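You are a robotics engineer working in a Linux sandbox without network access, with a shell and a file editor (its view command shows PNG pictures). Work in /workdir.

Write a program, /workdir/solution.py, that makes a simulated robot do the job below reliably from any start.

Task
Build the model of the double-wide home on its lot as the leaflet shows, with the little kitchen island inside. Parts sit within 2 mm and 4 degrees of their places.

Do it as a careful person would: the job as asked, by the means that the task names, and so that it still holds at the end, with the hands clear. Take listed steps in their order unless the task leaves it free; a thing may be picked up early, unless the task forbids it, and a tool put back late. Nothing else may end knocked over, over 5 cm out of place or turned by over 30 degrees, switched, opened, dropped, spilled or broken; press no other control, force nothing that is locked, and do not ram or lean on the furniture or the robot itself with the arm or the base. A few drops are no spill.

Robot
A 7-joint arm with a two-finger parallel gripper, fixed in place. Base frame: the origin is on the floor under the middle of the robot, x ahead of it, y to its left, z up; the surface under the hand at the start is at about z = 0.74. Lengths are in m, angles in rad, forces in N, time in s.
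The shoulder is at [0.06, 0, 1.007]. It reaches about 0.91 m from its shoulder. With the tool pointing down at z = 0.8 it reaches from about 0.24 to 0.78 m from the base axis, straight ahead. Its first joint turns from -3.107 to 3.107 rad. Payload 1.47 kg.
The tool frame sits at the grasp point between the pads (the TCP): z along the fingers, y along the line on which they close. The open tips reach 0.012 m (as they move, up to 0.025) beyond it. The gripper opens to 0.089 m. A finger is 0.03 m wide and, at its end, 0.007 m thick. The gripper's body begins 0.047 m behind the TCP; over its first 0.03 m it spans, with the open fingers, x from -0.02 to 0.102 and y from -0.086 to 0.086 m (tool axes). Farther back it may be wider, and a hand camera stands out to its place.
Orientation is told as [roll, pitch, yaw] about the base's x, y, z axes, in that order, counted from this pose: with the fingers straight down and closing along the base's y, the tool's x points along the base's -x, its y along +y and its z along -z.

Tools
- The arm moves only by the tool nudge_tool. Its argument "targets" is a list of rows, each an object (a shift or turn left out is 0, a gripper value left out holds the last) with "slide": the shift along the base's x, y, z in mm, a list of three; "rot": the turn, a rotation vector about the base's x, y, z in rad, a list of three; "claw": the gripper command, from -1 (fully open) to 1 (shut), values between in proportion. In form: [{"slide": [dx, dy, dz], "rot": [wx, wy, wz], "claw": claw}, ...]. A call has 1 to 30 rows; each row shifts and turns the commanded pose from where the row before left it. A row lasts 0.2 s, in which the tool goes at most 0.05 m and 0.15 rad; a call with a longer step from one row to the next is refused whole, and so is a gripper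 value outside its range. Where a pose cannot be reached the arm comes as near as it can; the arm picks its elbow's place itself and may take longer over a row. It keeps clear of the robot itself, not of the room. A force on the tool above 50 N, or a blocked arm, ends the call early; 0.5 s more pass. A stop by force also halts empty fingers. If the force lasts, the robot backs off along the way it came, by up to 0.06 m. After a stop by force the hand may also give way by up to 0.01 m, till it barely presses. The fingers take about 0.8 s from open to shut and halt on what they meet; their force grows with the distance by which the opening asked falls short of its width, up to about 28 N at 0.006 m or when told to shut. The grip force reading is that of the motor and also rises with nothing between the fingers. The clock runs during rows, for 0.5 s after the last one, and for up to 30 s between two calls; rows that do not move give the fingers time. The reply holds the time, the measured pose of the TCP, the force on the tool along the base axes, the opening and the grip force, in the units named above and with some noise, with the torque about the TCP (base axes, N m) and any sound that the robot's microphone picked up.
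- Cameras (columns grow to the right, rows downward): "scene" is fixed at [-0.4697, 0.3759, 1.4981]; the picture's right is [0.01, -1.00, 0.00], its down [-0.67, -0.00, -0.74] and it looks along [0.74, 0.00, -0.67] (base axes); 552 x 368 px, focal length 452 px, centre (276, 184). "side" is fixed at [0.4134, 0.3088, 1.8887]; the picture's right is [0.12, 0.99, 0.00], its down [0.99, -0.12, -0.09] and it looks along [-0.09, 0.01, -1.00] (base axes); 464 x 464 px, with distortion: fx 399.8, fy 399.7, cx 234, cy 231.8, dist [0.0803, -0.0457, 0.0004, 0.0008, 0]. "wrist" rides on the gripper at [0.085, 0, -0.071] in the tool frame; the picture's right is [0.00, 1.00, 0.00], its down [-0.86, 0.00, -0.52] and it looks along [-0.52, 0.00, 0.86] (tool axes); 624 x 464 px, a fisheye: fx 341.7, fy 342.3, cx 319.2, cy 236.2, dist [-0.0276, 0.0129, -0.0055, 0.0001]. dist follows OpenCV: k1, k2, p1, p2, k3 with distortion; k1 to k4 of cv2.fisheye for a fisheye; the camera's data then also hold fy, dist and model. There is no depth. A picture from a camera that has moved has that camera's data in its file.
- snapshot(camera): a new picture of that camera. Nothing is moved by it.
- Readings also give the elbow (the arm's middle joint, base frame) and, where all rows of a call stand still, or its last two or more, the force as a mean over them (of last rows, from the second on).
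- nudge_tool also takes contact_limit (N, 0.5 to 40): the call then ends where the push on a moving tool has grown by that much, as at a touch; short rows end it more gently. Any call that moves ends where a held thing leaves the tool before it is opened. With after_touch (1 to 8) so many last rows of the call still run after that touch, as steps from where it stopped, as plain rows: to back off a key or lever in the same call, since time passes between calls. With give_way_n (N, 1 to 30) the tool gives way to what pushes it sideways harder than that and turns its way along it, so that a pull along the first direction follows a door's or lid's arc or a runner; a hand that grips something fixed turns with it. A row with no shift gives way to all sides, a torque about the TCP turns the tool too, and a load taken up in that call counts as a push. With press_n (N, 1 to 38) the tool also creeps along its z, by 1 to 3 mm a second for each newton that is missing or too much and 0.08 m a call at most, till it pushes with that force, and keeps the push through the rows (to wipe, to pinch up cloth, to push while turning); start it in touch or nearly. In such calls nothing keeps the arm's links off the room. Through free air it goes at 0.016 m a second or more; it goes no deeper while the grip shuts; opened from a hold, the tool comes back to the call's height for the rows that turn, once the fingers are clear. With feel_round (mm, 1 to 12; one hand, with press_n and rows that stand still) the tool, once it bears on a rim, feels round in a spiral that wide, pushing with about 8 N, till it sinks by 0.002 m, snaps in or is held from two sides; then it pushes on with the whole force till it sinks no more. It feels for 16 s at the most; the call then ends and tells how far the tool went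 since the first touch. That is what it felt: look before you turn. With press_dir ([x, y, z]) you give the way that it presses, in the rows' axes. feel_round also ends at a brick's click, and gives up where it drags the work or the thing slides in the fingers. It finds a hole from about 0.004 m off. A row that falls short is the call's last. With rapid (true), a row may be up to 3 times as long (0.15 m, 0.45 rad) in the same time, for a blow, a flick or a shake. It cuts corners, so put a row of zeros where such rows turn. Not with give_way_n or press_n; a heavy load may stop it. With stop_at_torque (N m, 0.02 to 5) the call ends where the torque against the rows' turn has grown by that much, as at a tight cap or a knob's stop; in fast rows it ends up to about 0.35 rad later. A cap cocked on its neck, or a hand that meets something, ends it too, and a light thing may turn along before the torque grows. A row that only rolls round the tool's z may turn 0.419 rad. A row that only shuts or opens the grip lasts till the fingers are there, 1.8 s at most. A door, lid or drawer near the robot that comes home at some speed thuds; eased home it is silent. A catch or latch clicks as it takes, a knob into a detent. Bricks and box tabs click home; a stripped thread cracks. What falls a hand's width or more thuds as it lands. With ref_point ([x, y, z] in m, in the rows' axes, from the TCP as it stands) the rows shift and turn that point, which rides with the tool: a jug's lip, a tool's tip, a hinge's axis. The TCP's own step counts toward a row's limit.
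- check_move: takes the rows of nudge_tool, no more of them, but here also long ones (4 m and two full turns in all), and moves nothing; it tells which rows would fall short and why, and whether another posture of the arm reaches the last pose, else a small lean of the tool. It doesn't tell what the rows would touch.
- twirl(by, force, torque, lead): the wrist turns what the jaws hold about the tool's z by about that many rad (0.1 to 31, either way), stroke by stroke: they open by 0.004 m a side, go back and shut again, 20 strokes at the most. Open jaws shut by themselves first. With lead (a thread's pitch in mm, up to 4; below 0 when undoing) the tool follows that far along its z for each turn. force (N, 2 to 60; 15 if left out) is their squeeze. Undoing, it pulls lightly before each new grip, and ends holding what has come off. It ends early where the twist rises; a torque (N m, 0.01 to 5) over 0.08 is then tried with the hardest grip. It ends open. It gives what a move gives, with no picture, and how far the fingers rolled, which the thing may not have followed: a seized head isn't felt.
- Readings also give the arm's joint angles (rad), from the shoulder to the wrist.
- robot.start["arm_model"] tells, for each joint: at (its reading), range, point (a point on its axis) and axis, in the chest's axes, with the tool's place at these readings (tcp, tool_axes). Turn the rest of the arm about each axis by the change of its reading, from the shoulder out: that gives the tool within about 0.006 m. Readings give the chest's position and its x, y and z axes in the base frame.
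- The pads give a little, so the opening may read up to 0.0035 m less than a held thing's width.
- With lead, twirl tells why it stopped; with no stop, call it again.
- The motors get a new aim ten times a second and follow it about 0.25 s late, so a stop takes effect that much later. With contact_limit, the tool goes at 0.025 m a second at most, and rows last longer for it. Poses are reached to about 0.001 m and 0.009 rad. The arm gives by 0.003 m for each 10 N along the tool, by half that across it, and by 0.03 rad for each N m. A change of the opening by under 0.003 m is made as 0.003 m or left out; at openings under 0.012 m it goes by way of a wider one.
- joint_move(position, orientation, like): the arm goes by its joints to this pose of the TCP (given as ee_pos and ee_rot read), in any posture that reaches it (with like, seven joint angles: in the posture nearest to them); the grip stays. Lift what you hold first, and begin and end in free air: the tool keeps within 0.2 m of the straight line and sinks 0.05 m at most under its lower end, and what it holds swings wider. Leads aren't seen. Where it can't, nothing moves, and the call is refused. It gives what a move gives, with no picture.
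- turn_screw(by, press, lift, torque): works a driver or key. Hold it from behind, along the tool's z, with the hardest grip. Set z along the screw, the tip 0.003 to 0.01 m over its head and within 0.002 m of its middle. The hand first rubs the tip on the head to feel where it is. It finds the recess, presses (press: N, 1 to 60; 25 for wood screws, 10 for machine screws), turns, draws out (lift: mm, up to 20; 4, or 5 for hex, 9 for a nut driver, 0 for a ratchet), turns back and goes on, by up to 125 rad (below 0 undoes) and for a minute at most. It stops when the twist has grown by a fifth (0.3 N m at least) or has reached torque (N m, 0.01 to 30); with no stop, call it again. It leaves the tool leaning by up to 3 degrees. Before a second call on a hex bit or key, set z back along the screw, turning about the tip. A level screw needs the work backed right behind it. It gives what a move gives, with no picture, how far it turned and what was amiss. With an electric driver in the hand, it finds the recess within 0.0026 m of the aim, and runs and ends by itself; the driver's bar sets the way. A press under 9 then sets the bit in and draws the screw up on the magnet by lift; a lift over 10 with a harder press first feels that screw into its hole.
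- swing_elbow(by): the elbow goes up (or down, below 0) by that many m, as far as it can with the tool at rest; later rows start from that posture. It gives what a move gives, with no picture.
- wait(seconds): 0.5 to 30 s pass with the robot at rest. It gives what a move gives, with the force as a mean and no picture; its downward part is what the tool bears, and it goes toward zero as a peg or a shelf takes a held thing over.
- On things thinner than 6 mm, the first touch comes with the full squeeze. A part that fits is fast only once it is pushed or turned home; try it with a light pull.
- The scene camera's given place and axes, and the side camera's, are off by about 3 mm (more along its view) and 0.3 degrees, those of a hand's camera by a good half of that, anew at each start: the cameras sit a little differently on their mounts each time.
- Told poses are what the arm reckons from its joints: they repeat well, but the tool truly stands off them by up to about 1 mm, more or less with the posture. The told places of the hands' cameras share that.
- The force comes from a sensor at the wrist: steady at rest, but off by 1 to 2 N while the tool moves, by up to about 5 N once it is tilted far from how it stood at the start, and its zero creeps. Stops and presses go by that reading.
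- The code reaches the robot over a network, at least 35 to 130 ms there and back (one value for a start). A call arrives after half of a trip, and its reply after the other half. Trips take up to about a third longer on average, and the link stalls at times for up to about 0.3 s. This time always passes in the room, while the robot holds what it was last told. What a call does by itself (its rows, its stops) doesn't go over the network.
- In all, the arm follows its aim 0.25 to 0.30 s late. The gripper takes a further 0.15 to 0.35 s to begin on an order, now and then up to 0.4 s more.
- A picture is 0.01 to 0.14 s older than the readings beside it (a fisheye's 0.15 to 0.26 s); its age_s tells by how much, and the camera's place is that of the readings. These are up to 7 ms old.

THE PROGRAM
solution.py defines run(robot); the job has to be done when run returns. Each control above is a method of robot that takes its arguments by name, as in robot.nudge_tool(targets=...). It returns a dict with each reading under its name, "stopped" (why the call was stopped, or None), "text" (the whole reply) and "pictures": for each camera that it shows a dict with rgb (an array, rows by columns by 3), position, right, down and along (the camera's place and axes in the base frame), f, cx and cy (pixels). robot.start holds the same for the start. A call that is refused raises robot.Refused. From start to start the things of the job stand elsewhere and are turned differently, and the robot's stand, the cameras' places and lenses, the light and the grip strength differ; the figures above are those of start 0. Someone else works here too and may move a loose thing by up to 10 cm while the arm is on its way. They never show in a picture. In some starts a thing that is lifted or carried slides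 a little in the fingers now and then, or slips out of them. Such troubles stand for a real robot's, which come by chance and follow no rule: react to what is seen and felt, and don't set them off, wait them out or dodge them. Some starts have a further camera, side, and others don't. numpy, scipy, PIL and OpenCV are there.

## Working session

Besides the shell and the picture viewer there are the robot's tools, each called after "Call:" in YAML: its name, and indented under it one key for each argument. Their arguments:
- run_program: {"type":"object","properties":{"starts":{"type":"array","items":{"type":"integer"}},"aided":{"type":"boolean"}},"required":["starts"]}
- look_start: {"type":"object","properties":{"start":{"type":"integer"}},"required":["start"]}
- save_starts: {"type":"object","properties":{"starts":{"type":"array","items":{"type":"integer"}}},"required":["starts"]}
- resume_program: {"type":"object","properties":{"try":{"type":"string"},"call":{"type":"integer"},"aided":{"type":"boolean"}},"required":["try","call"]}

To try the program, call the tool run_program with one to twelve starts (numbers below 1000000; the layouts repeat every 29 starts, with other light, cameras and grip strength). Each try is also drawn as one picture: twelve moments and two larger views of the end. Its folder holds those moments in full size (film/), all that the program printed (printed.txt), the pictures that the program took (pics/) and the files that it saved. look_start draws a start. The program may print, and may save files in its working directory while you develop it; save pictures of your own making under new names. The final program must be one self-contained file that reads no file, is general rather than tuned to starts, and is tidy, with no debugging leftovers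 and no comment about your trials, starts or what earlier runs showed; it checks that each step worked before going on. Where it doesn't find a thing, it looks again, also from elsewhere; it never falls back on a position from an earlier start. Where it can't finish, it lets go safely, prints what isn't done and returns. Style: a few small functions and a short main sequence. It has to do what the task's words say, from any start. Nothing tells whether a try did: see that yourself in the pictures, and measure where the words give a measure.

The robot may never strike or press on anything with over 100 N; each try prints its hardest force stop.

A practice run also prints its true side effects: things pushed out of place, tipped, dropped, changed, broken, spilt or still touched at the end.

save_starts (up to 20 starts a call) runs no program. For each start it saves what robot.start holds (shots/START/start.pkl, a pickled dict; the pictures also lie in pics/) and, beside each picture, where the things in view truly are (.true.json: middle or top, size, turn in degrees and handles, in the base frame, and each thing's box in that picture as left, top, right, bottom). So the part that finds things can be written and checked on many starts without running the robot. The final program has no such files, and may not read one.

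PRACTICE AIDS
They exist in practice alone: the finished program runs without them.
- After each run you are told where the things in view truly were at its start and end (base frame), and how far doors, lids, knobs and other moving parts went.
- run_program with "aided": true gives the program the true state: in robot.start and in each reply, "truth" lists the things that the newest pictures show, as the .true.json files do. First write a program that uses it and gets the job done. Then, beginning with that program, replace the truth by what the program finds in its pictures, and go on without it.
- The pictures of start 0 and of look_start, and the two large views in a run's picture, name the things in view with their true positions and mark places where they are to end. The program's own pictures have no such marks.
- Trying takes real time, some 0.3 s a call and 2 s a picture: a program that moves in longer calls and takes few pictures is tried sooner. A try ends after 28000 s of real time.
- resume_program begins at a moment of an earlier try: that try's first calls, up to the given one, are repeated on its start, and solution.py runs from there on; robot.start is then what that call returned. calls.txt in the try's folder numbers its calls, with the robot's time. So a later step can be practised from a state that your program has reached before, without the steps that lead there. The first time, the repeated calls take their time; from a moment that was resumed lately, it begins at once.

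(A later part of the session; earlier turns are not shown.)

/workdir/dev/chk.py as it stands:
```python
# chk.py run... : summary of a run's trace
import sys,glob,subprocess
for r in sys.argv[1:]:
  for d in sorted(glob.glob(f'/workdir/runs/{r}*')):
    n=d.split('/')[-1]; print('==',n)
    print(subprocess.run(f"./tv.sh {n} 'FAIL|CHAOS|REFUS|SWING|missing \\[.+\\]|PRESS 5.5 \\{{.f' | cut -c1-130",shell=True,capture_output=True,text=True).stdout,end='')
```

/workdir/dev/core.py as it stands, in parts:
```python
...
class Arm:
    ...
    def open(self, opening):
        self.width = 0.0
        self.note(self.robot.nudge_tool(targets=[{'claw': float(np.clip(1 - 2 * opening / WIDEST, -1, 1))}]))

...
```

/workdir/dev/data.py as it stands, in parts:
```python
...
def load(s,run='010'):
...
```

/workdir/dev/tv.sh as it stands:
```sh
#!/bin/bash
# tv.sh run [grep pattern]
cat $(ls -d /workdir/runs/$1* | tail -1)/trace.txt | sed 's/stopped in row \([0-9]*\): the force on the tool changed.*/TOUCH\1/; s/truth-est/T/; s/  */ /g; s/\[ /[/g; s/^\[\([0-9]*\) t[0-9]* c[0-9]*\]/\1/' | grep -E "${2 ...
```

View /workdir/runs/031_start196/film.png

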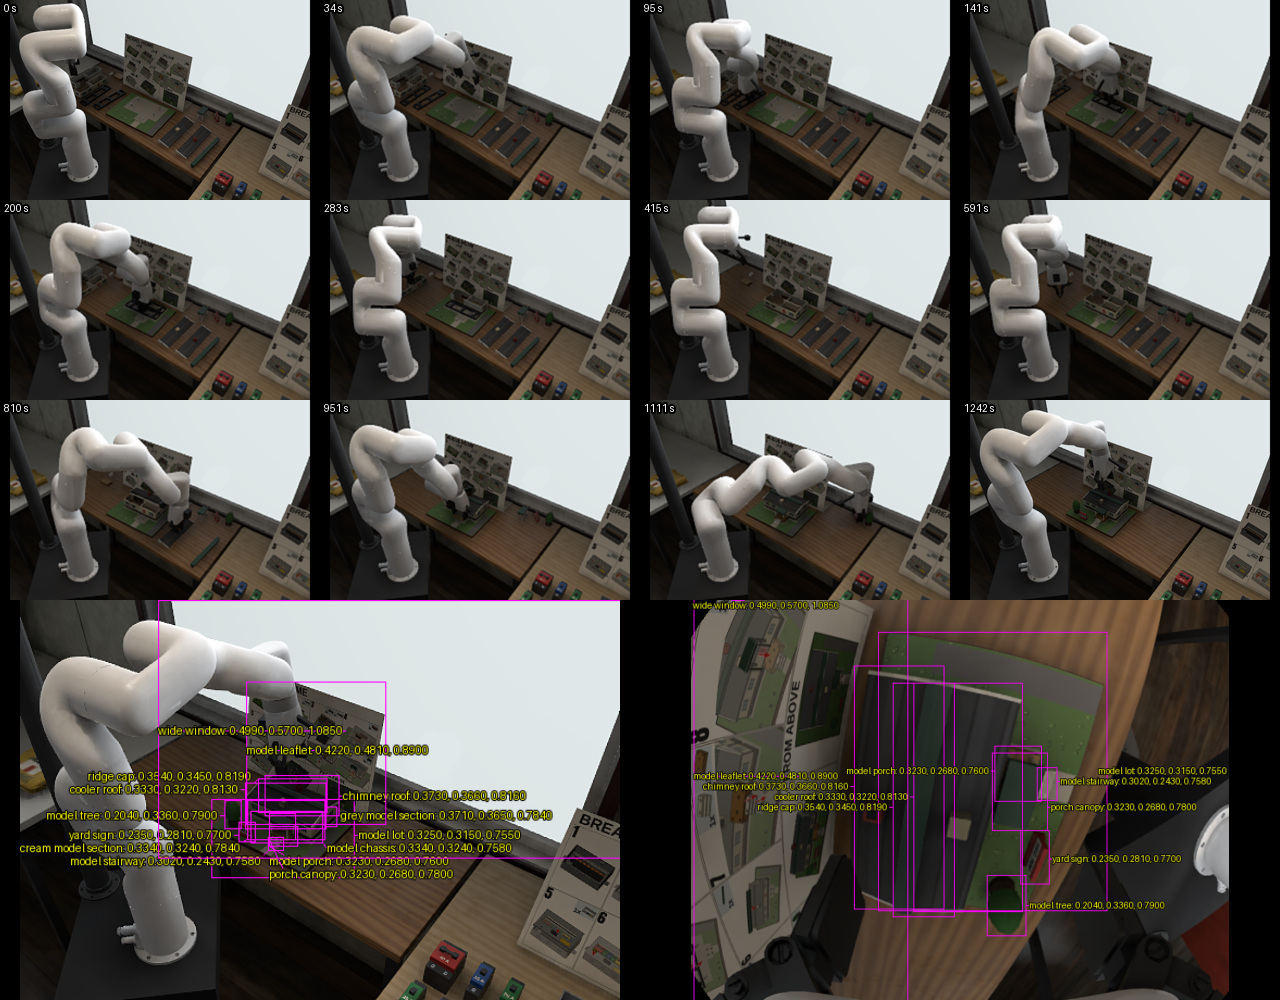

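```bash
cd /workdir/dev; ls ../runs/031_start196 | grep -v look; ./tv.sh 031_start196 | awk '$1>=282 && $1<=300' | cut -c1-170; echo; ./tv.sh 031_start196 | awk '$1>=470 && $1<=490' | cut -c1-170; echo;  ./tv.sh 031_start135 | awk '$1>=285 && $1<=320' | cut -c1-170
```

```text
calls.txt
film
film.png
pics
printed.txt
solution.py
trace.txt
282 look 34 check_seat 
282 fit:sight_building lot+3 0.77 sh0.11 [1.9 -2. 0.2] [0. -1. -7.] T [-1.6 -1.1 -0.2] yaw -0.3 tilt 0/0
282 fit:check_seat cream section+0 0.77 sh0.44 [0.3 -0.2 -0. ] [7. -1. 0.] T [-1.7 -0.9 -0.1] yaw -0.3 tilt 0/0
282 PLAN island inf 
282 PLAN island inf 
282 PLAN island inf 
282 PLAN island inf 
282 PLAN island inf 
284 nudge [0 0 0] -0.13 -> [331.8 322. 877.3] F [0. -0.3 -0.4] op 50.0 
293 look 35 sight 
293 fit:is_there porch+0 0.80 sh0.66 [0.1 0.5 0. ] [0. 0. -7.] T [0.1 -0.4 -0. ] yaw -0.3 tilt 0/0
293 fit:is_there island+0 0.78 sh0.53 [-0.5 0.8 -0. ] [-0. 0. -3.] T [-0.1 -1.2 -0.5] yaw -0.1 tilt 0/0
293 fit:is_there stairway+0 0.81 sh0.71 [0.4 -0.4 0. ] [-0. -0. -1.] T [-0.4 -0.7 -0. ] yaw -0.5 tilt 0/0
299 look 36 sight 
299 fit:is_there porch+0 0.16 sh0.66 [-9.1 1.2 0. ] [-0. 0. 25.] T [-81.4 -39.1 -0. ] yaw -0.7 tilt 0/0
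299 FAILED the porch is not where it was
300 nudge [0 0 0] -0.22 -> [213.3 669. 800.5] F [-0.1 -0.3 -0.2] op 54.0 

471 nudge [0 0 0] 1.0 -> [114.8 477.8 768.7] F [0. 0. -0.1] op 35.6 
472 PICKED miss [-0.4 0. -0.2] op -0.29999999999999716
481 look 59 sight INHAND [-2.7 0.6 0.7] tilt 0
481 fit:sight_building lot+4 0.72 sh0.18 [-1.1 0.4 0.2] [1. 1. -0.] T [-2. -1.2 -0.2] yaw -0.4 tilt 0/0
481 fit:sight cream section+0 0.82 sh0.54 [0.1 -0.5 -0.2] [4. -1. -1.] T [-1.9 -0.9 -0.1] yaw -0.3 tilt 0/0
481 fit:sight_load island+0 0.52 sh0.45 [-0.4 0.3 -0. ] [0. 0. -0.] T [-1.3 -2. -0.7] yaw -0.4 tilt 0/0
481 fit:sight_load island+0 0.63 sh0.45 [-0.2 0.6 2.5] [-1. -128. 0.] T [0.2 0.2 1.7] yaw -0.3 tilt 0/7
487 look 60 sight INHAND [-2.3 1.1 -0.2] tilt 8
487 fit:sight_building lot+4 0.78 sh0.13 [0.4 0.2 0.4] [0. 0. -0.] T [-1.6 -1.2 -0.4] yaw -0.3 tilt 0/0
487 fit:sight cream section+0 0.83 sh0.42 [0. 0. 0.1] [1. -0. 1.] T [-1.5 -0.9 -0.3] yaw -0.4 tilt 0/0
487 fit:sight_load island+0 0.39 sh0.42 [-0.4 0.4 -0. ] [-0. -0. -0.] T [-0.7 -1. -0. ] yaw -0.3 tilt 8/0
487 fit:sight_load island+0 0.45 sh0.42 [1.8 -0.1 -5.4] [0. 49. 0.] T [-2.5 -3.8 -5.6] yaw -0.3 tilt 8/3
487 FAILED it does not sit in the fingers as it did

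285 look 35 sight 
285 fit:is_there island+0 0.68 sh0.44 [0.7 0.4 0. ] [-0. -0. 12.] T [-0.4 -0.2 -0.5] yaw -0.6 tilt 0/0
285 fit:is_there stairway+0 0.68 sh0.57 [1.3 -0.4 0. ] [-0. 0. -4.] T [-0.5 0.5 -0. ] yaw 0.2 tilt 0/0
285 fit:is_there porch+0 0.68 sh0.79 [-0.5 0.3 0. ] [0. 0. 1.] T [-0.2 -0.5 -0. ] yaw 0.3 tilt 0/0
290 look 36 sight 
290 fit:is_there island+0 0.67 sh0.45 [-0. -0.2 0. ] [0. 0. -5.] T [-0.3 -0.2 -0.5] yaw -0.3 tilt 0/0
290 fit:is_there stairway+0 0.82 sh0.56 [-0.2 -0.1 0. ] [-0. 0. 1.] T [-0.3 0.5 -0. ] yaw 0.1 tilt 0/0
290 fit:is_there porch+0 0.74 sh0.79 [-0.1 0. 0. ] [0. 0. 5.] T [-0.2 -0.4 -0. ] yaw -0.0 tilt 0/0
295 look 37 sight 
295 fit:is_there island+0 0.63 sh0.45 [-0.1 0.2 -0. ] [0. 0. 3.] T [-0.5 -0.3 -0.5] yaw -0.5 tilt 0/0
295 fit:is_there stairway+0 0.80 sh0.56 [-0.2 0.2 0. ] [-0. 0. 3.] T [-0.3 0.2 -0. ] yaw -0.1 tilt 0/0
295 fit:is_there porch+0 0.76 sh0.59 [0.2 -0.1 0. ] [0. 0. -3.] T [-0.3 -0.6 -0. ] yaw 0.1 tilt 0/0
297 nudge [0 0 0] 1.0 -> [502.2 457.5 768.2] F [0.2 0. 0. ] op 36.0 
298 PICKED miss [-0.3 0. 0.3] op 0.10000000000000142
307 look 38 sight INHAND [1. 0. 1.6] tilt 0
307 fit:sight_building lot+4 0.70 sh0.18 [-0.4 0.4 -0.1] [1. -1. -4.] T [0.3 -0.2 0.1] yaw 0.3 tilt 0/0
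307 fit:sight_building lot+4 0.70 sh0.18 [-0.4 0.4 -0.1] [1. -1. -3.] T [0.3 -0.2 0. ] yaw 0.3 tilt 0/0
307 fit:sight_building lot+4 0.70 sh0.18 [-0.4 0.4 -0.1] [1. -1. -3.] T [0.3 -0.2 0. ] yaw 0.3 tilt 0/0
307 fit:sight cream section+0 0.73 sh0.54 [-0.1 -0.1 -0. ] [1. 0. 2.] T [0.2 -0.6 0.1] yaw 0.2 tilt 0/0
307 fit:sight_load island+0 0.54 sh0.45 [0.7 0.1 0. ] [-0. 0. 0.] T [0.2 0.1 -1.6] yaw 0.1 tilt 0/0
307 fit:sight_load island+0 0.67 sh0.45 [-0.4 -0.3 2.7] [0. -41. -0.] T [2.2 -0.3 1.1] yaw 0.1 tilt 0/2
313 look 39 sight INHAND [-0. 0. 1.6] tilt 2
313 fit:sight_building lot+4 0.69 sh0.16 [0. -0.1 0.3] [-0. 1. -0.] T [0.5 -0.2 -0.3] yaw 0.4 tilt 0/0
313 fit:sight_building lot+4 0.69 sh0.16 [0. -0.1 0.3] [-1. 1. -0.] T [0.5 -0.2 -0.3] yaw 0.4 tilt 0/0
313 fit:sight_building lot+4 0.69 sh0.16 [0. -0.1 0.3] [-0. 0. -0.] T [0.4 -0.2 -0.3] yaw 0.4 tilt 0/0
313 fit:sight cream section+0 0.76 sh0.43 [-0.1 0.1 0. ] [1. 0. 0.] T [0.2 -0.5 -0.3] yaw 0.2 tilt 0/0
313 fit:sight_load island+0 0.45 sh0.45 [-0.3 -0.1 -0. ] [0. -0. 0.] T [-0.9 -0.4 -1.7] yaw 0.1 tilt 2/0
313 fit:sight_load island+0 0.46 sh0.45 [-0.2 -0.1 0.2] [0. -19. 0.] T [-0.6 -0.4 -1.5] yaw 0.1 tilt 2/1
318 look 40 sight INHAND [0. -0.1 1.5] tilt 2
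318 fit:sight_building lot+4 0.67 sh0.16 [0.2 0.1 0.2] [-1. 1. -0.] T [0.4 -0. -0.2] yaw 0.4 tilt 0/0
318 fit:sight_building lot+4 0.67 sh0.16 [0.3 -0. 0.2] [-2. 1. 0.] T [0.5 0. -0.1] yaw 0.4 tilt 0/0
318 fit:sight_building lot+4 0.67 sh0.16 [0.3 -0. 0.2] [-2. 1. 0.] T [0.5 0. -0.1] yaw 0.4 tilt 0/0
318 fit:sight cream section+0 0.72 sh0.44 [-0.1 0.1 -0. ] [1. -0. -0.] T [0.1 -0.4 -0.2] yaw 0.2 tilt 0/0
318 fit:sight_load island+0 0.39 sh0.45 [0.1 0.4 0. ] [-0. 0. -0.] T [-1.1 0.1 -1.6] yaw 0.1 tilt 2/0
318 fit:sight_load island+0 0.45 sh0.45 [-2.3 0.1 2.6] [0. 34. -0.] T [0.6 -0.1 0.9] yaw 0.1 tilt 2/2
318 FAILED it does not sit in the fingers as it did
```

```bash
cd /workdir/dev; rm -f chaos_tail.py w_chaos.py; grep -c -i chaos ../solution.py
```

```text
0
```

Call:
run_program:
  starts: [136,137,141,144,203,218,220,227,235,241]
  aided: true

```text
start 136: the program ran to its end; ended at 763 s after 508 calls; force stops 0; side effects: none; picture: runs/032_start136/film.png
truly, at the start (base frame, m): model lot middle [0.38, -0.011, 0.755], turned -93.0 degrees; model chassis middle [0.383, 0.197, 0.746], turned 12.0 degrees; model chassis middle [0.4, 0.291, 0.746], turned -2.0 degrees; cream model section middle [0.423, 0.366, 0.76], turned 2.0 degrees; grey model section middle [0.44, 0.538, 0.76], turned -52.0 degrees; model island middle [0.589, 0.477, 0.746], turned 146.0 degrees; cooler roof middle [0.356, -0.227, 0.755], turned 0.0 degrees; chimney roof middle [0.382, -0.308, 0.758], turned 1.0 degrees; ridge cap middle [0.399, -0.396, 0.752], turned 6.0 degrees; model porch middle [0.578, 0.326, 0.748], turned -29.0 degrees; model stairway middle [0.573, 0.411, 0.746], turned -31.0 degrees; porch canopy middle [0.58, -0.24, 0.768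], turned -162.0 degrees; model tree middle [0.585, -0.322, 0.778], turned -91.0 degrees; yard sign middle [0.563, -0.417, 0.758], turned 162.0 degrees; model leaflet middle [0.581, 0.045, 0.89], turned -92.0 degrees; wide window middle [0.706, 0.05, 1.085], slid to -0.0 (shut 0.0, open 0.3)
truly, at the end (base frame, m): model lot middle [0.381, -0.011, 0.755], turned -93.0 degrees; model chassis middle [0.448, -0.014, 0.758], turned 87.0 degrees; model chassis middle [0.393, -0.011, 0.758], turned -93.0 degrees; cream model section middle [0.393, -0.011, 0.784], turned -92.0 degrees; grey model section middle [0.448, -0.013, 0.784], turned 88.0 degrees; model island middle [0.395, 0.03, 0.775], turned 87.0 degrees; cooler roof middle [0.391, -0.01, 0.813], turned -92.0 degrees; chimney roof middle [0.451, -0.013, 0.816], turned 88.0 degrees; ridge cap middle [0.422, -0.011, 0.819], turned 88.0 degrees; model porch middle [0.344, -0.039, 0.76], turned 88.0 degrees; model stairway middle [0.311, -0.038, 0.758], turned -93.0 degrees; porch canopy middle [0.344, -0.039, 0.78], turned -92.0 degrees; model tree middle [0.321, 0.098, 0.79], turned 79.0 degrees; yard sign middle [0.297, 0.039, 0.77], turned -93.0 degrees; model leaflet middle [0.581, 0.045, 0.89], turned -92.0 degrees; wide window middle [0.706, 0.05, 1.085], slid to -0.0 (shut 0.0, open 0.3)
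truly, parts that move: wide window slides from 0 (shut) to 300 (open) mm: -0 at the start, -0 to -0 on the way, -0 at the end

start 137: the program ran to its end; ended at 1077 s after 781 calls; force stops 0; side effects: none; picture: runs/032_start137/film.png
truly, at the start (base frame, m): model lot middle [0.38, 0.247, 0.755], turned -53.0 degrees; model chassis middle [0.22, 0.369, 0.746], turned 45.0 degrees; model chassis middle [0.213, 0.45, 0.746], turned 46.0 degrees; cream model section middle [0.129, 0.492, 0.76], turned 40.0 degrees; grey model section middle [0.082, 0.573, 0.76], turned 44.0 degrees; model island middle [-0.033, 0.55, 0.746], turned -91.0 degrees; cooler roof middle [0.534, 0.072, 0.755], turned 45.0 degrees; chimney roof middle [0.619, 0.034, 0.758], turned 49.0 degrees; ridge cap middle [0.655, -0.029, 0.752], turned 47.0 degrees; model porch middle [0.188, 0.677, 0.748], turned -49.0 degrees; model stairway middle [0.313, 0.568, 0.746], turned 86.0 degrees; porch canopy middle [0.725, 0.179, 0.768], turned 77.0 degrees; model tree middle [0.685, -0.064, 0.778], turned 132.0 degrees; yard sign middle [0.79, 0.084, 0.758], turned 163.0 degrees; model leaflet middle [0.504, 0.4, 0.89], turned -45.0 degrees; wide window middle [0.57, 0.499, 1.085], slid to -0.0 (shut 0.0, open 0.3)
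truly, at the end (base frame, m): model lot middle [0.381, 0.247, 0.755], turned -53.0 degrees; model chassis middle [0.435, 0.288, 0.758], turned -53.0 degrees; model chassis middle [0.391, 0.254, 0.758], turned 127.0 degrees; cream model section middle [0.391, 0.255, 0.784], turned -53.0 degrees; grey model section middle [0.435, 0.288, 0.784], turned 127.0 degrees; model island middle [0.367, 0.286, 0.775], turned 128.0 degrees; cooler roof middle [0.39, 0.254, 0.813], turned -53.0 degrees; chimney roof middle [0.437, 0.289, 0.816], turned 127.0 degrees; ridge cap middle [0.414, 0.272, 0.819], turned 127.0 degrees; model porch middle [0.371, 0.201, 0.76], turned -53.0 degrees; model stairway middle [0.344, 0.181, 0.758], turned -52.0 degrees; porch canopy middle [0.372, 0.201, 0.78], turned 127.0 degrees; model tree middle [0.266, 0.291, 0.79], turned -172.0 degrees; yard sign middle [0.287, 0.231, 0.77], turned 127.0 degrees; model leaflet middle [0.504, 0.4, 0.89], turned -45.0 degrees; wide window middle [0.57, 0.499, 1.085], slid to -0.0 (shut 0.0, open 0.3)
truly, parts that move: wide window slides from 0 (shut) to 300 (open) mm: -0 at the start, -0 to -0 on the way, -0 at the end
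cooler roof: the cooler roof is not where it was
cooler roof: it slipped out of the fingers

start 141: the program ran to its end; ended at 828 s after 557 calls; force stops 0; side effects: none; picture: runs/032_start141/film.png
truly, at the start (base frame, m): model lot middle [0.395, -0.061, 0.755], turned -94.0 degrees; model chassis middle [0.372, 0.139, 0.746], turned 0.0 degrees; model chassis middle [0.368, 0.207, 0.746], turned -4.0 degrees; cream model section middle [0.418, 0.321, 0.76], turned -2.0 degrees; grey model section middle [0.384, 0.47, 0.76], turned -94.0 degrees; model island middle [0.577, 0.335, 0.746], turned 96.0 degrees; cooler roof middle [0.402, -0.284, 0.755], turned -8.0 degrees; chimney roof middle [0.428, -0.383, 0.758], turned -4.0 degrees; ridge cap middle [0.449, -0.459, 0.752], turned -1.0 degrees; model porch middle [0.559, 0.251, 0.748], turned -94.0 degrees; model stairway middle [0.547, 0.446, 0.746], turned -108.0 degrees; porch canopy middle [0.561, -0.289, 0.768], turned -174.0 degrees; model tree middle [0.615, -0.362, 0.778], turned 151.0 degrees; yard sign middle [0.586, -0.418, 0.758], turned -158.0 degrees; model leaflet middle [0.589, -0.008, 0.89], turned -90.0 degrees; wide window middle [0.706, 0.0, 1.085], slid to -0.0 (shut 0.0, open 0.3)
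truly, at the end (base frame, m): model lot middle [0.395, -0.061, 0.755], turned -94.0 degrees; model chassis middle [0.463, -0.065, 0.758], turned 86.0 degrees; model chassis middle [0.408, -0.061, 0.758], turned 85.0 degrees; cream model section middle [0.408, -0.061, 0.784], turned -94.0 degrees; grey model section middle [0.463, -0.066, 0.784], turned 86.0 degrees; model island middle [0.412, -0.021, 0.775], turned -94.0 degrees; cooler roof middle [0.406, -0.061, 0.813], turned -95.0 degrees; chimney roof middle [0.466, -0.065, 0.816], turned 86.0 degrees; ridge cap middle [0.437, -0.063, 0.819], turned 86.0 degrees; model porch middle [0.358, -0.087, 0.76], turned 86.0 degrees; model stairway middle [0.325, -0.085, 0.758], turned -95.0 degrees; porch canopy middle [0.358, -0.087, 0.78], turned -94.0 degrees; model tree middle [0.339, 0.05, 0.79], turned 65.0 degrees; yard sign middle [0.314, -0.009, 0.77], turned 86.0 degrees; model leaflet middle [0.589, -0.008, 0.89], turned -90.0 degrees; wide window middle [0.706, 0.0, 1.085], slid to -0.0 (shut 0.0, open 0.3)
truly, parts that move: wide window slides from 0 (shut) to 300 (open) mm: -0 at the start, -0 to -0 on the way, -0 at the end

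start 144: the program ran to its end; ended at 908 s after 588 calls; force stops 0; side effects: none; picture: runs/032_start144/film.png
truly, at the start (base frame, m): model lot middle [0.392, 0.092, 0.755], turned -89.0 degrees; model chassis middle [0.372, 0.284, 0.746], turned 4.0 degrees; model chassis middle [0.39, 0.364, 0.746], turned -5.0 degrees; cream model section middle [0.376, 0.463, 0.76], turned -4.0 degrees; grey model section middle [0.408, 0.565, 0.76], turned 5.0 degrees; model island middle [0.574, 0.556, 0.746], turned -108.0 degrees; cooler roof middle [0.375, -0.115, 0.755], turned -4.0 degrees; chimney roof middle [0.403, -0.2, 0.758], turned -2.0 degrees; ridge cap middle [0.408, -0.272, 0.752], turned -1.0 degrees; model porch middle [0.588, 0.401, 0.748], turned -100.0 degrees; model stairway middle [0.575, 0.49, 0.746], turned 173.0 degrees; porch canopy middle [0.55, -0.282, 0.768], turned -117.0 degrees; model tree middle [0.553, -0.195, 0.778], turned 90.0 degrees; yard sign middle [0.432, -0.311, 0.758], turned 15.0 degrees; model leaflet middle [0.576, 0.139, 0.89], turned -91.0 degrees; wide window middle [0.706, 0.15, 1.085], slid to -0.0 (shut 0.0, open 0.3)
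truly, at the end (base frame, m): model lot middle [0.392, 0.092, 0.755], turned -89.0 degrees; model chassis middle [0.46, 0.094, 0.758], turned 91.0 degrees; model chassis middle [0.405, 0.092, 0.758], turned -89.0 degrees; cream model section middle [0.405, 0.093, 0.784], turned -89.0 degrees; grey model section middle [0.46, 0.093, 0.784], turned 91.0 degrees; model island middle [0.404, 0.133, 0.775], turned -89.0 degrees; cooler roof middle [0.404, 0.093, 0.813], turned -89.0 degrees; chimney roof middle [0.463, 0.094, 0.816], turned 91.0 degrees; ridge cap middle [0.434, 0.093, 0.819], turned -89.0 degrees; model porch middle [0.357, 0.062, 0.76], turned -89.0 degrees; model stairway middle [0.325, 0.061, 0.758], turned -89.0 degrees; porch canopy middle [0.357, 0.061, 0.78], turned -89.0 degrees; model tree middle [0.326, 0.196, 0.79], turned 22.0 degrees; yard sign middle [0.306, 0.136, 0.77], turned -89.0 degrees; model leaflet middle [0.582, 0.133, 0.89], turned -92.0 degrees; wide window middle [0.706, 0.15, 1.085], slid to -0.0 (shut 0.0, open 0.3)
truly, parts that move: wide window slides from 0 (shut) to 300 (open) mm: -0 at the start, -0 to -0 on the way, -0 at the end

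start 203: the program ran to its end; ended at 885 s after 868 calls; force stops 0; side effects: none; picture: runs/032_start203/film.png
truly, at the start (base frame, m): model lot middle [0.356, 0.276, 0.755], turned -46.0 degrees; model chassis middle [0.207, 0.416, 0.746], turned 52.0 degrees; model chassis middle [0.149, 0.473, 0.746], turned 43.0 degrees; cream model section middle [0.085, 0.517, 0.76], turned 48.0 degrees; grey model section middle [0.033, 0.588, 0.76], turned 46.0 degrees; model island middle [0.157, 0.751, 0.746], turned -103.0 degrees; cooler roof middle [0.498, 0.121, 0.755], turned 50.0 degrees; chimney roof middle [0.565, 0.048, 0.758], turned 50.0 degrees; ridge cap middle [0.604, -0.025, 0.752], turned -126.0 degrees; model porch middle [0.223, 0.629, 0.748], turned -48.0 degrees; model stairway middle [0.159, 0.681, 0.746], turned 89.0 degrees; porch canopy middle [0.632, 0.237, 0.768], turned -134.0 degrees; model tree middle [0.721, 0.117, 0.778], turned -33.0 degrees; yard sign middle [0.68, 0.196, 0.758], turned -106.0 degrees; model leaflet middle [0.443, 0.441, 0.89], turned -44.0 degrees; red double breaker middle [0.636, -0.191, 0.777], turned -45.0 degrees
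truly, at the end (base frame, m): model lot middle [0.356, 0.277, 0.755], turned -46.0 degrees; model chassis middle [0.405, 0.324, 0.758], turned 134.0 degrees; model chassis middle [0.365, 0.286, 0.758], turned 134.0 degrees; cream model section middle [0.365, 0.285, 0.784], turned -45.0 degrees; grey model section middle [0.405, 0.324, 0.784], turned 134.0 degrees; model island middle [0.337, 0.314, 0.775], turned -45.0 degrees; cooler roof middle [0.364, 0.284, 0.813], turned -45.0 degrees; chimney roof middle [0.406, 0.326, 0.816], turned 134.0 degrees; ridge cap middle [0.386, 0.306, 0.819], turned 134.0 degrees; model porch middle [0.352, 0.23, 0.76], turned -46.0 degrees; model stairway middle [0.328, 0.207, 0.758], turned -46.0 degrees; porch canopy middle [0.353, 0.23, 0.78], turned -46.0 degrees; model tree middle [0.237, 0.307, 0.79], turned 114.0 degrees; yard sign middle [0.265, 0.249, 0.77], turned -45.0 degrees; model leaflet middle [0.443, 0.441, 0.89], turned -44.0 degrees; wide window middle [0.535, 0.535, 1.085], slid to -0.0 (shut 0.0, open 0.3)
truly, parts that move: wide window slides from 0 (shut) to 300 (open) mm: -0 at the start, -0 to -0 on the way, -0 at the end

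start 218: the program ran to its end; ended at 774 s after 828 calls; force stops 0; side effects: none; picture: runs/032_start218/film.png
truly, at the start (base frame, m): model lot middle [0.341, 0.278, 0.755], turned -40.0 degrees; model chassis middle [0.225, 0.448, 0.746], turned 39.0 degrees; model chassis middle [0.156, 0.481, 0.746], turned 45.0 degrees; cream model section middle [0.103, 0.526, 0.76], turned 44.0 degrees; grey model section middle [0.049, 0.599, 0.76], turned 42.0 degrees; model island middle [0.007, 0.643, 0.746], turned 62.0 degrees; cooler roof middle [0.485, 0.133, 0.755], turned 43.0 degrees; chimney roof middle [0.548, 0.076, 0.758], turned 45.0 degrees; ridge cap middle [0.655, -0.01, 0.752], turned 74.0 degrees; model porch middle [0.232, 0.614, 0.748], turned -33.0 degrees; model stairway middle [0.174, 0.707, 0.746], turned -47.0 degrees; porch canopy middle [0.639, 0.212, 0.768], turned 143.0 degrees; model tree middle [0.683, 0.264, 0.778], turned 170.0 degrees; yard sign middle [0.708, 0.179, 0.758], turned 52.0 degrees; model leaflet middle [0.457, 0.446, 0.89], turned -45.0 degrees; wide window middle [0.535, 0.535, 1.085], slid to -0.0 (shut 0.0, open 0.3)
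truly, at the end (base frame, m): model lot middle [0.342, 0.278, 0.755], turned -40.0 degrees; model chassis middle [0.386, 0.33, 0.758], turned -40.0 degrees; model chassis middle [0.35, 0.287, 0.758], turned -40.0 degrees; cream model section middle [0.35, 0.288, 0.784], turned -40.0 degrees; grey model section middle [0.385, 0.33, 0.784], turned 140.0 degrees; model island middle [0.319, 0.314, 0.775], turned 140.0 degrees; cooler roof middle [0.349, 0.286, 0.813], turned -40.0 degrees; chimney roof middle [0.387, 0.331, 0.816], turned 140.0 degrees; ridge cap middle [0.369, 0.309, 0.819], turned 140.0 degrees; model porch middle [0.342, 0.231, 0.76], turned -40.0 degrees; model stairway middle [0.321, 0.206, 0.758], turned -41.0 degrees; porch canopy middle [0.341, 0.231, 0.78], turned 140.0 degrees; model tree middle [0.22, 0.296, 0.79], turned 112.0 degrees; yard sign middle [0.252, 0.242, 0.77], turned -40.0 degrees; model leaflet middle [0.457, 0.446, 0.89], turned -45.0 degrees; wide window middle [0.535, 0.535, 1.085], slid to -0.0 (shut 0.0, open 0.3)
truly, parts that move: wide window slides from 0 (shut) to 300 (open) mm: -0 at the start, -0 to -0 on the way, -0 at the end

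start 220: the program ran to its end; ended at 920 s after 579 calls; force stops 0; side effects: none; picture: runs/032_start220/film.png
truly, at the start (base frame, m): model lot middle [0.433, 0.033, 0.755], turned -88.0 degrees; model chassis middle [0.474, 0.233, 0.746], turned -4.0 degrees; model chassis middle [0.466, 0.316, 0.746], turned 3.0 degrees; cream model section middle [0.434, 0.415, 0.76], turned -8.0 degrees; grey model section middle [0.5, 0.582, 0.76], turned 97.0 degrees; model island middle [0.651, 0.507, 0.746], turned -19.0 degrees; cooler roof middle [0.462, -0.178, 0.755], turned -2.0 degrees; chimney roof middle [0.468, -0.258, 0.758], turned 0.0 degrees; ridge cap middle [0.495, -0.369, 0.752], turned 32.0 degrees; model porch middle [0.414, 0.584, 0.748], turned -88.0 degrees; model stairway middle [0.599, 0.338, 0.746], turned 63.0 degrees; porch canopy middle [0.638, -0.389, 0.768], turned 50.0 degrees; model tree middle [0.664, -0.302, 0.778], turned -16.0 degrees; yard sign middle [0.671, -0.204, 0.758], turned 72.0 degrees; model leaflet middle [0.638, 0.092, 0.89], turned -90.0 degrees
truly, at the end (base frame, m): model lot middle [0.433, 0.033, 0.755], turned -88.0 degrees; model chassis middle [0.445, 0.034, 0.758], turned 91.0 degrees; model chassis middle [0.5, 0.035, 0.758], turned 92.0 degrees; cream model section middle [0.445, 0.034, 0.784], turned -88.0 degrees; grey model section middle [0.5, 0.035, 0.784], turned 92.0 degrees; model island middle [0.444, 0.074, 0.775], turned 93.0 degrees; cooler roof middle [0.443, 0.034, 0.813], turned -88.0 degrees; chimney roof middle [0.502, 0.036, 0.816], turned 92.0 degrees; ridge cap middle [0.473, 0.035, 0.819], turned -88.0 degrees; model porch middle [0.398, 0.002, 0.76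], turned -89.0 degrees; model stairway middle [0.365, 0.001, 0.758], turned -88.0 degrees; porch canopy middle [0.399, 0.002, 0.78], turned 91.0 degrees; model tree middle [0.365, 0.136, 0.79], turned 154.0 degrees; yard sign middle [0.347, 0.076, 0.77], turned -88.0 degrees; model leaflet middle [0.638, 0.092, 0.89], turned -90.0 degrees; wide window middle [0.756, 0.1, 1.085], slid to -0.0 (shut 0.0, open 0.3)
truly, parts that move: wide window slides from 0 (shut) to 300 (open) mm: -0 at the start, -0 to -0 on the way, -0 at the end
back chassis: the back chassis is not where it was

start 227: the program ran to its end; ended at 1305 s after 784 calls; force stops 0; side effects: none; picture: runs/032_start227/film.png
truly, at the start (base frame, m): model lot middle [0.349, 0.275, 0.755], turned -50.0 degrees; model chassis middle [0.196, 0.408, 0.746], turned 40.0 degrees; model chassis middle [0.115, 0.482, 0.746], turned 46.0 degrees; cream model section middle [0.065, 0.529, 0.76], turned 44.0 degrees; grey model section middle [-0.022, 0.623, 0.76], turned -112.0 degrees; model island middle [0.217, 0.723, 0.746], turned -121.0 degrees; cooler roof middle [0.519, 0.141, 0.755], turned 47.0 degrees; chimney roof middle [0.622, 0.109, 0.758], turned 49.0 degrees; ridge cap middle [0.619, 0.017, 0.752], turned 45.0 degrees; model porch middle [0.197, 0.598, 0.748], turned -58.0 degrees; model stairway middle [0.152, 0.713, 0.746], turned 28.0 degrees; porch canopy middle [0.629, -0.055, 0.768], turned -88.0 degrees; model tree middle [0.757, 0.184, 0.778], turned -177.0 degrees; yard sign middle [0.734, 0.113, 0.758], turned 93.0 degrees; model leaflet middle [0.449, 0.447, 0.89], turned -43.0 degrees; wide window middle [0.535, 0.535, 1.085], slid to -0.0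 (shut 0.0, open 0.3)
truly, at the end (base frame, m): model lot middle [0.35, 0.276, 0.755], turned -50.0 degrees; model chassis middle [0.402, 0.319, 0.758], turned 130.0 degrees; model chassis middle [0.359, 0.284, 0.758], turned 130.0 degrees; cream model section middle [0.359, 0.284, 0.784], turned -50.0 degrees; grey model section middle [0.402, 0.319, 0.784], turned 130.0 degrees; model island middle [0.334, 0.315, 0.775], turned 129.0 degrees; cooler roof middle [0.358, 0.283, 0.813], turned -50.0 degrees; chimney roof middle [0.403, 0.321, 0.816], turned 130.0 degrees; ridge cap middle [0.381, 0.302, 0.819], turned -50.0 degrees; model porch middle [0.341, 0.23, 0.76], turned -50.0 degrees; model stairway middle [0.316, 0.209, 0.758], turned -50.0 degrees; porch canopy middle [0.341, 0.23, 0.78], turned -50.0 degrees; model tree middle [0.232, 0.316, 0.79], turned -87.0 degrees; yard sign middle [0.255, 0.256, 0.77], turned -50.0 degrees; model leaflet middle [0.449, 0.447, 0.89], turned -43.0 degrees; wide window middle [0.535, 0.535, 1.085], slid to -0.0 (shut 0.0, open 0.3)
truly, parts that move: wide window slides from 0 (shut) to 300 (open) mm: -0 at the start, -0 to -0 on the way, -0 at the end
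front chassis: the cream section is not where it was
island: it slipped out of the fingers
stairway: it does not go home
stairway: it does not go home

start 235: the program ran to its end; ended at 895 s after 585 calls; force stops 0; side effects: none; picture: runs/032_start235/film.png
truly, at the start (base frame, m): model lot middle [0.353, 0.287, 0.755], turned -45.0 degrees; model chassis middle [0.199, 0.422, 0.746], turned 47.0 degrees; model chassis middle [0.108, 0.479, 0.746], turned 45.0 degrees; cream model section middle [0.078, 0.577, 0.76], turned 50.0 degrees; grey model section middle [-0.021, 0.64, 0.76], turned 53.0 degrees; model island middle [0.142, 0.737, 0.746], turned -142.0 degrees; cooler roof middle [0.479, 0.138, 0.755], turned 47.0 degrees; chimney roof middle [0.573, 0.051, 0.758], turned 44.0 degrees; ridge cap middle [0.613, -0.011, 0.752], turned -140.0 degrees; model porch middle [0.228, 0.683, 0.748], turned -87.0 degrees; model stairway middle [0.265, 0.627, 0.746], turned -45.0 degrees; porch canopy middle [0.641, 0.261, 0.768], turned -42.0 degrees; model tree middle [0.682, 0.166, 0.778], turned -8.0 degrees; yard sign middle [0.713, 0.231, 0.758], turned 157.0 degrees; model leaflet middle [0.454, 0.441, 0.89], turned -46.0 degrees; wide window middle [0.535, 0.535, 1.085], slid to -0.0 (shut 0.0, open 0.3)
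truly, at the end (base frame, m): model lot middle [0.354, 0.288, 0.755], turned -45.0 degrees; model chassis middle [0.401, 0.336, 0.758], turned 135.0 degrees; model chassis middle [0.362, 0.297, 0.758], turned -45.0 degrees; cream model section middle [0.363, 0.297, 0.784], turned -45.0 degrees; grey model section middle [0.402, 0.336, 0.784], turned 135.0 degrees; model island middle [0.334, 0.325, 0.775], turned 135.0 degrees; cooler roof middle [0.362, 0.296, 0.813], turned -45.0 degrees; chimney roof middle [0.404, 0.337, 0.816], turned 135.0 degrees; ridge cap middle [0.383, 0.317, 0.819], turned 135.0 degrees; model porch middle [0.35, 0.241, 0.76], turned -45.0 degrees; model stairway middle [0.327, 0.218, 0.758], turned -45.0 degrees; porch canopy middle [0.349, 0.242, 0.78], turned 136.0 degrees; model tree middle [0.233, 0.316, 0.79], turned -22.0 degrees; yard sign middle [0.262, 0.259, 0.77], turned -45.0 degrees; model leaflet middle [0.454, 0.441, 0.89], turned -46.0 degrees; wide window middle [0.535, 0.535, 1.085], slid to -0.0 (shut 0.0, open 0.3)
truly, parts that move: wide window slides from 0 (shut) to 300 (open) mm: -0 at the start, -0 to -0 on the way, -0 at the end

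start 241: the program ran to its end; ended at 866 s after 549 calls; force stops 0; side effects: none; picture: runs/032_start241/film.png
truly, at the start (base frame, m): model lot middle [0.405, 0.047, 0.755], turned -90.0 degrees; model chassis middle [0.383, 0.232, 0.746], turned 2.0 degrees; model chassis middle [0.413, 0.343, 0.746], turned 1.0 degrees; cream model section middle [0.335, 0.483, 0.76], turned -57.0 degrees; grey model section middle [0.482, 0.557, 0.76], turned 75.0 degrees; model island middle [0.457, 0.286, 0.746], turned 21.0 degrees; cooler roof middle [0.402, -0.154, 0.755], turned -7.0 degrees; chimney roof middle [0.42, -0.255, 0.758], turned -8.0 degrees; ridge cap middle [0.395, -0.353, 0.752], turned 5.0 degrees; model porch middle [0.585, 0.514, 0.748], turned -31.0 degrees; model stairway middle [0.467, 0.404, 0.746], turned 164.0 degrees; porch canopy middle [0.615, -0.316, 0.768], turned 95.0 degrees; model tree middle [0.595, -0.21, 0.778], turned -92.0 degrees; yard sign middle [0.542, -0.363, 0.758], turned 170.0 degrees
truly, at the end (base frame, m): model lot middle [0.406, 0.047, 0.755], turned -90.0 degrees; model chassis middle [0.473, 0.047, 0.758], turned 90.0 degrees; model chassis middle [0.418, 0.047, 0.758], turned -90.0 degrees; cream model section middle [0.419, 0.048, 0.784], turned -90.0 degrees; grey model section middle [0.474, 0.047, 0.784], turned 90.0 degrees; model island middle [0.419, 0.088, 0.775], turned -90.0 degrees; cooler roof middle [0.417, 0.048, 0.813], turned -90.0 degrees; chimney roof middle [0.476, 0.047, 0.816], turned 90.0 degrees; ridge cap middle [0.447, 0.048, 0.819], turned 90.0 degrees; model porch middle [0.369, 0.017, 0.76], turned -90.0 degrees; model stairway middle [0.337, 0.018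, 0.758], turned -90.0 degrees; porch canopy middle [0.369, 0.016, 0.78], turned -90.0 degrees; model tree middle [0.341, 0.152, 0.79], turned 77.0 degrees; yard sign middle [0.32, 0.092, 0.77], turned 91.0 degrees; model leaflet middle [0.583, 0.06, 0.89], turned -89.0 degrees; wide window middle [0.706, 0.1, 1.085], slid to -0.0 (shut 0.0, open 0.3)
truly, parts that move: wide window slides from 0 (shut) to 300 (open) mm: -0 at the start, -0 to -0 on the way, -0 at the end
sign: it is not seen to sit in its seat
```

```bash
cd /workdir/dev; export OMP_NUM_THREADS=1 OPENBLAS_NUM_THREADS=1; cat moved.py; python3 - <<'EOF'
import pickle,glob,numpy as np
last=None
for f in sorted(glob.glob('../runs/032_start144/look*.pkl')):
    d=pickle.load(open(f,'rb'))
    L=[t for t in d['truth'] or [] if t['name']=='model leaflet']
    if L:
        c=(tuple(L[0]['centre']),L[0]['yaw'])
        if c!=last: print(f[-11:],d['by'],d['held'],c,d['tool'][:3,3].round())
        last=c
EOF
python3 chk.py 032 | head -70
```

```text
import pickle,glob,sys,numpy as np
for d in sorted(sum([glob.glob(f'/workdir/runs/{a}*') for a in sys.argv[1:]],[])):
    last={}; touched=set(); out=[]
    for f in sorted(glob.glob(d+'/look*.pkl')):
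        l=pickle.load(open(f,'rb')); tr=l['truth'] or []
        names=[t['name'] for t in tr]
        for t in tr:
            n=t['name']; c=1000*np.array(t['centre'])
            if n=='model chassis' or names.count(n)>1: continue
            if np.linalg.norm(c[:2]-l['tool'][:2,3])<45 and l['held']: touched.add(n)
            if n in last and n not in touched and np.linalg.norm(c-last[n][0])>4: out.append(f"look {last[n][1]}->{f[-7:-4]} {l['by']} {n} {(c-last[n][0]).round()}")
            last[n]=c,f[-7:-4]
    print(d[-12:],out)
look000.pkl look_at 0.0 ((0.576, 0.139, 0.89), -91.0) [ 400.  144. 1107.]
look068.pkl sight 0.0 ((0.578, 0.136, 0.89), -91.0) [592. 418. 801.]
look069.pkl sight 0.0 ((0.582, 0.133, 0.89), -92.0) [591. 414. 770.]
== 032_start136
450 PRESS 5.5 {'feel_round': 4} from 6.7 to -0.8 [-2.8 -0.9]
486 PRESS 5.5 {'feel_round': 4} from 7.2 to 1.4 [-0.5 -1.2]
== 032_start137
325 FAILED the cooler roof is not where it was
381 FAILED it slipped out of the fingers
613 PRESS 5.5 {'feel_round': 4} from 6.7 to -0.9 [-1.5 0. ]
655 PRESS 5.5 {'feel_round': 4} from 15.5 to -0.3 [-0.8 -1.9]
== 032_start141
385 PRESS 5.5 {'feel_round': 4} from 6.7 to -0.6 [-0.3 0.2]
422 PRESS 5.5 {'feel_round': 4} from 6.4 to -0.8 [-0.7 0.7]
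457 PRESS 5.5 {'feel_round': 4} from 15.2 to -0.3 [-0.6 1.8]
497 PRESS 5.5 {'feel_round': 4} from 6.5 to -1.4 [-0.5 -1.8]
532 PRESS 5.5 {'feel_round': 4} from 7.1 to 0.4 [-1.7 -0.7]
== 032_start144
94 PRESS 5.5 {'feel_round': 4} from 17.0 to -0.0 [-1.3 -0.7]
397 PRESS 5.5 {'feel_round': 4} from 6.9 to -0.3 [0.1 0. ]
530 PRESS 5.5 {'feel_round': 4} from 5.9 to -1.9 [-2.6 -1. ]
566 PRESS 5.5 {'feel_round': 4} from 7.3 to 1.5 [-0.3 -1.2]
== 032_start203
719 PRESS 5.5 {'feel_round': 4} from 15.7 to 0.4 [-0.9 -1.2]
774 PRESS 5.5 {'feel_round': 4} from 6.7 to -0.8 [-0.4 -0.8]
== 032_start218
787 PRESS 5.5 {'feel_round': 4} from 7.6 to 0.9 [-1.1 -1.5]
== 032_start220
42 FAILED the back chassis is not where it was
97 PRESS 5.5 {'feel_round': 4} from 17.7 to -0.3 [-2.2 0.5]
481 PRESS 5.5 {'feel_round': 4} from 14.9 to -0.1 [-0.3 -0.6]
== 032_start227
71 REFUSED joint_move it found no way there; nothing moved
100 FAILED the cream section is not where it was
275 FAILED it slipped out of the fingers
275 SWING off [1.42 0.13 0.07 2.13 -0.01 0.88 -1.68] [1.16 -0.08 0.09 2.38 0.01 0.84 0.55] [1.38 0.07 0.04 2.21 -0. 0.87 -0.97]
350 REFUSED joint_move it found no way there; nothing moved
513 PRESS 5.5 {'feel_round': 4} from 6.8 to 6.8 [-1.2 0.4]
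520 PRESS 5.5 {'feel_round': 4} from 6.9 to 6.7 [-0.5 0.8]
527 PRESS 5.5 {'feel_round': 4} from 7.1 to 7.1 [-1.2 0.9]
527 FAILED it does not go home
583 PRESS 5.5 {'feel_round': 4} from 7.2 to 6.9 [-1.3 0.3]
590 PRESS 5.5 {'feel_round': 4} from 7.4 to 7.3 [-0.7 0.7]
597 PRESS 5.5 {'feel_round': 4} from 7.1 to 7.0 [-1. 0.2]
597 FAILED it does not go home
760 PRESS 5.5 {'feel_round': 4} from 5.1 to -0.9 [-0.7 -2.6]
== 032_start235
61 PRESS 5.5 {'feel_round': 4} from 16.9 to 0.3 [-0.1 -0.7]
100 PRESS 5.5 {'feel_round': 4} from 16.9 to -0.2 [-0.1 -0.5]
528 PRESS 5.5 {'feel_round': 4} from 6.2 to -0.7 [-0.6 -0.6]
== 032_start241
350 PRESS 5.5 {'feel_round': 4} from 7.9 to -0.3 [-2.2 -0.2]
386 PRESS 5.5 {'feel_round': 4} from 15.5 to -0.2 [-2.7 1.3]
462 PRESS 5.5 {'feel_round': 4} from 6.0 to -1.6 [1.5 -1.6]
467 FAILED it is not seen to sit in its seat
489 SWING off [1.13 -1.11 -0.34 2.98 -0.45 1.43 0.61] [1.57 -1.39 -0.54 3.05 -0.78 1.77 1.49] [1.67 -1.45 -0.61 3.04 -0.83 1.86 1.
490 SWING off [1.67 -1.45 -0.61 3.04 -0.83 1.86 1.57] [2.01 -1.67 -0.73 3.11 -1.11 2.11 2.37] [1.9 -1.59 -0.68 3.12 -1.07 1.99 2.3
490 SWING off [1.13 -1.11 -0.34 2.98 -0.45 1.43 0.61] [2.01 -1.67 -0.73 3.11 -1.11 2.11 2.37] [1.9 -1.59 -0.68 3.12 -1.07 1.99 2.3
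490 SWING off [0.35 -0.58 -0.03 2.85 0.14 0.79 -1.05] [2.01 -1.67 -0.73 3.11 -1.11 2.11 2.37] [1.9 -1.59 -0.68 3.12 -1.07 1.99 2.3
527 PRESS 5.5 {'feel_round': 4} from 6.5 to 0.2 [-1.3 -1.2]
```

```bash
cd /workdir/dev; ./tv.sh 032_start144 | awk '$1>=352 && $1<=385' | cut -c1-170; cat lk.py; export OMP_NUM_THREADS=1; python3 lk.py 032_start144 67o 68o 69o 70o
```

```text
354 look 68 sight 
354 fit:is_there porch+0 0.76 sh0.66 [0.2 -0.1 0. ] [0. 0. 1.] T [-1. 0.8 -0. ] yaw -0.1 tilt 0/0
354 fit:is_there stairway+0 0.78 sh0.78 [-0.3 -0.1 -0. ] [-0. 0. -2.] T [-1.1 1.2 0. ] yaw 0.6 tilt 0/0
357 look 69 sight 
357 fit:is_there porch+0 0.71 sh0.66 [0.1 0.1 0. ] [0. 0. 3.] T [-1. 0.7 -0. ] yaw -0.3 tilt 0/0
357 fit:is_there stairway+0 0.82 sh0.78 [0.3 -0.3 -0. ] [0. 0. 2.] T [-0.9 1. 0. ] yaw 0.5 tilt 0/0
359 nudge [0 0 0] 1.0 -> [591.8 413.1 771.7] F [-0.8 -0.1 -0.2] op 39.9 
360 PICKED miss [0.1 0. -0.6] op -0.10000000000000142
364 look 70 lower INHAND [0.9 -0.7 -0.1] tilt 0
364 fit:sight_load porch+0 0.95 sh0.66 [0.5 0.4 -0. ] [0. -0. -0.] T [-0.5 1.1 -0. ] yaw 0.0 tilt 0/0
364 fit:sight_load porch+0 0.93 sh0.66 [0.8 0.4 -0.1] [-0. -2. -0.] T [-0.6 1. -0.2] yaw 0.0 tilt 0/0
366 nudge [0. 0. -23.] 0 -> [370.2 383.5 771.9] F [-0.5 -0.2 0.6] op 39.9 TOUCH16
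367 nudge [0 0 0] -0.12 -> [370.2 383.5 771.9] F [-0.3 0. -0.3] op 49.8 
368 PLAN porch 2.0 w57.8 at [-0. 9. 26.4] lean 0/0 skew [0. -0. -0.] head 90 to [-0. 0. 1.] [357. 61. 752.]
370 nudge [0 0 0] -0.53 -> [373.6 386.8 879.9] F [-0.5 0.1 -0.4] op 67.6 
374 look 71 sight 
374 fit:is_there porch+0 0.88 sh0.69 [0.5 0.1 0. ] [-0. 0. 7.] T [-1. 0.7 -0. ] yaw -0.4 tilt 0/0
377 look 72 sight 
377 fit:is_there porch+0 0.95 sh0.69 [0.2 -0.3 0. ] [0. -0. -8.] T [-1.4 0.8 -0. ] yaw 0.1 tilt 0/0
380 look 73 sight 
380 fit:is_there porch+0 0.91 sh0.69 [-0. -0.1 0. ] [0. -0. -1.] T [-1.4 0.9 -0.1] yaw 0.2 tilt 0/0
381 nudge [0 0 0] 1.0 -> [355.2 380.4 766.3] F [-0.6 0.1 -0.2] op 58.1 
382 PICKED miss [-0.1 0. 0.2] op 0.30000000000000426
from data import *
import glob
PARTS={p.name:p for p in kit(None)}; PARTS['lot']=Thing('lot',SHAPES['model lot']); PARTS['leaflet']=Thing('leaflet',SHAPES['model leaflet'])
def rdir(run): return sorted(glob.glob(f'/workdir/runs/{run}*'))[-1]
def lk(run,k):
    l=pickle.load(open(f'{rdir(run)}/look{k:03d}.pkl','rb')); p=Picture(l['cam'],l['tool'],l['opening'],l['correction'],l['white']); p.log=l
    T={n:Thing(n,PARTS[n].shape,pose,PARTS[n].turn) for n,pose in l['poses'].items()}
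    return p,T
if __name__=='__main__':
    run=sys.argv[1]; ims=[]
    for a in sys.argv[2:]:
        p,T=lk(run,int(a.rstrip('o'))); ims.append(overlay(p,list(T.values()) if a.endswith('o') else [],k=1))
    C.sheet(ims,min(3,len(ims)),'/workdir/view/a.png',sys.argv[2:])
```

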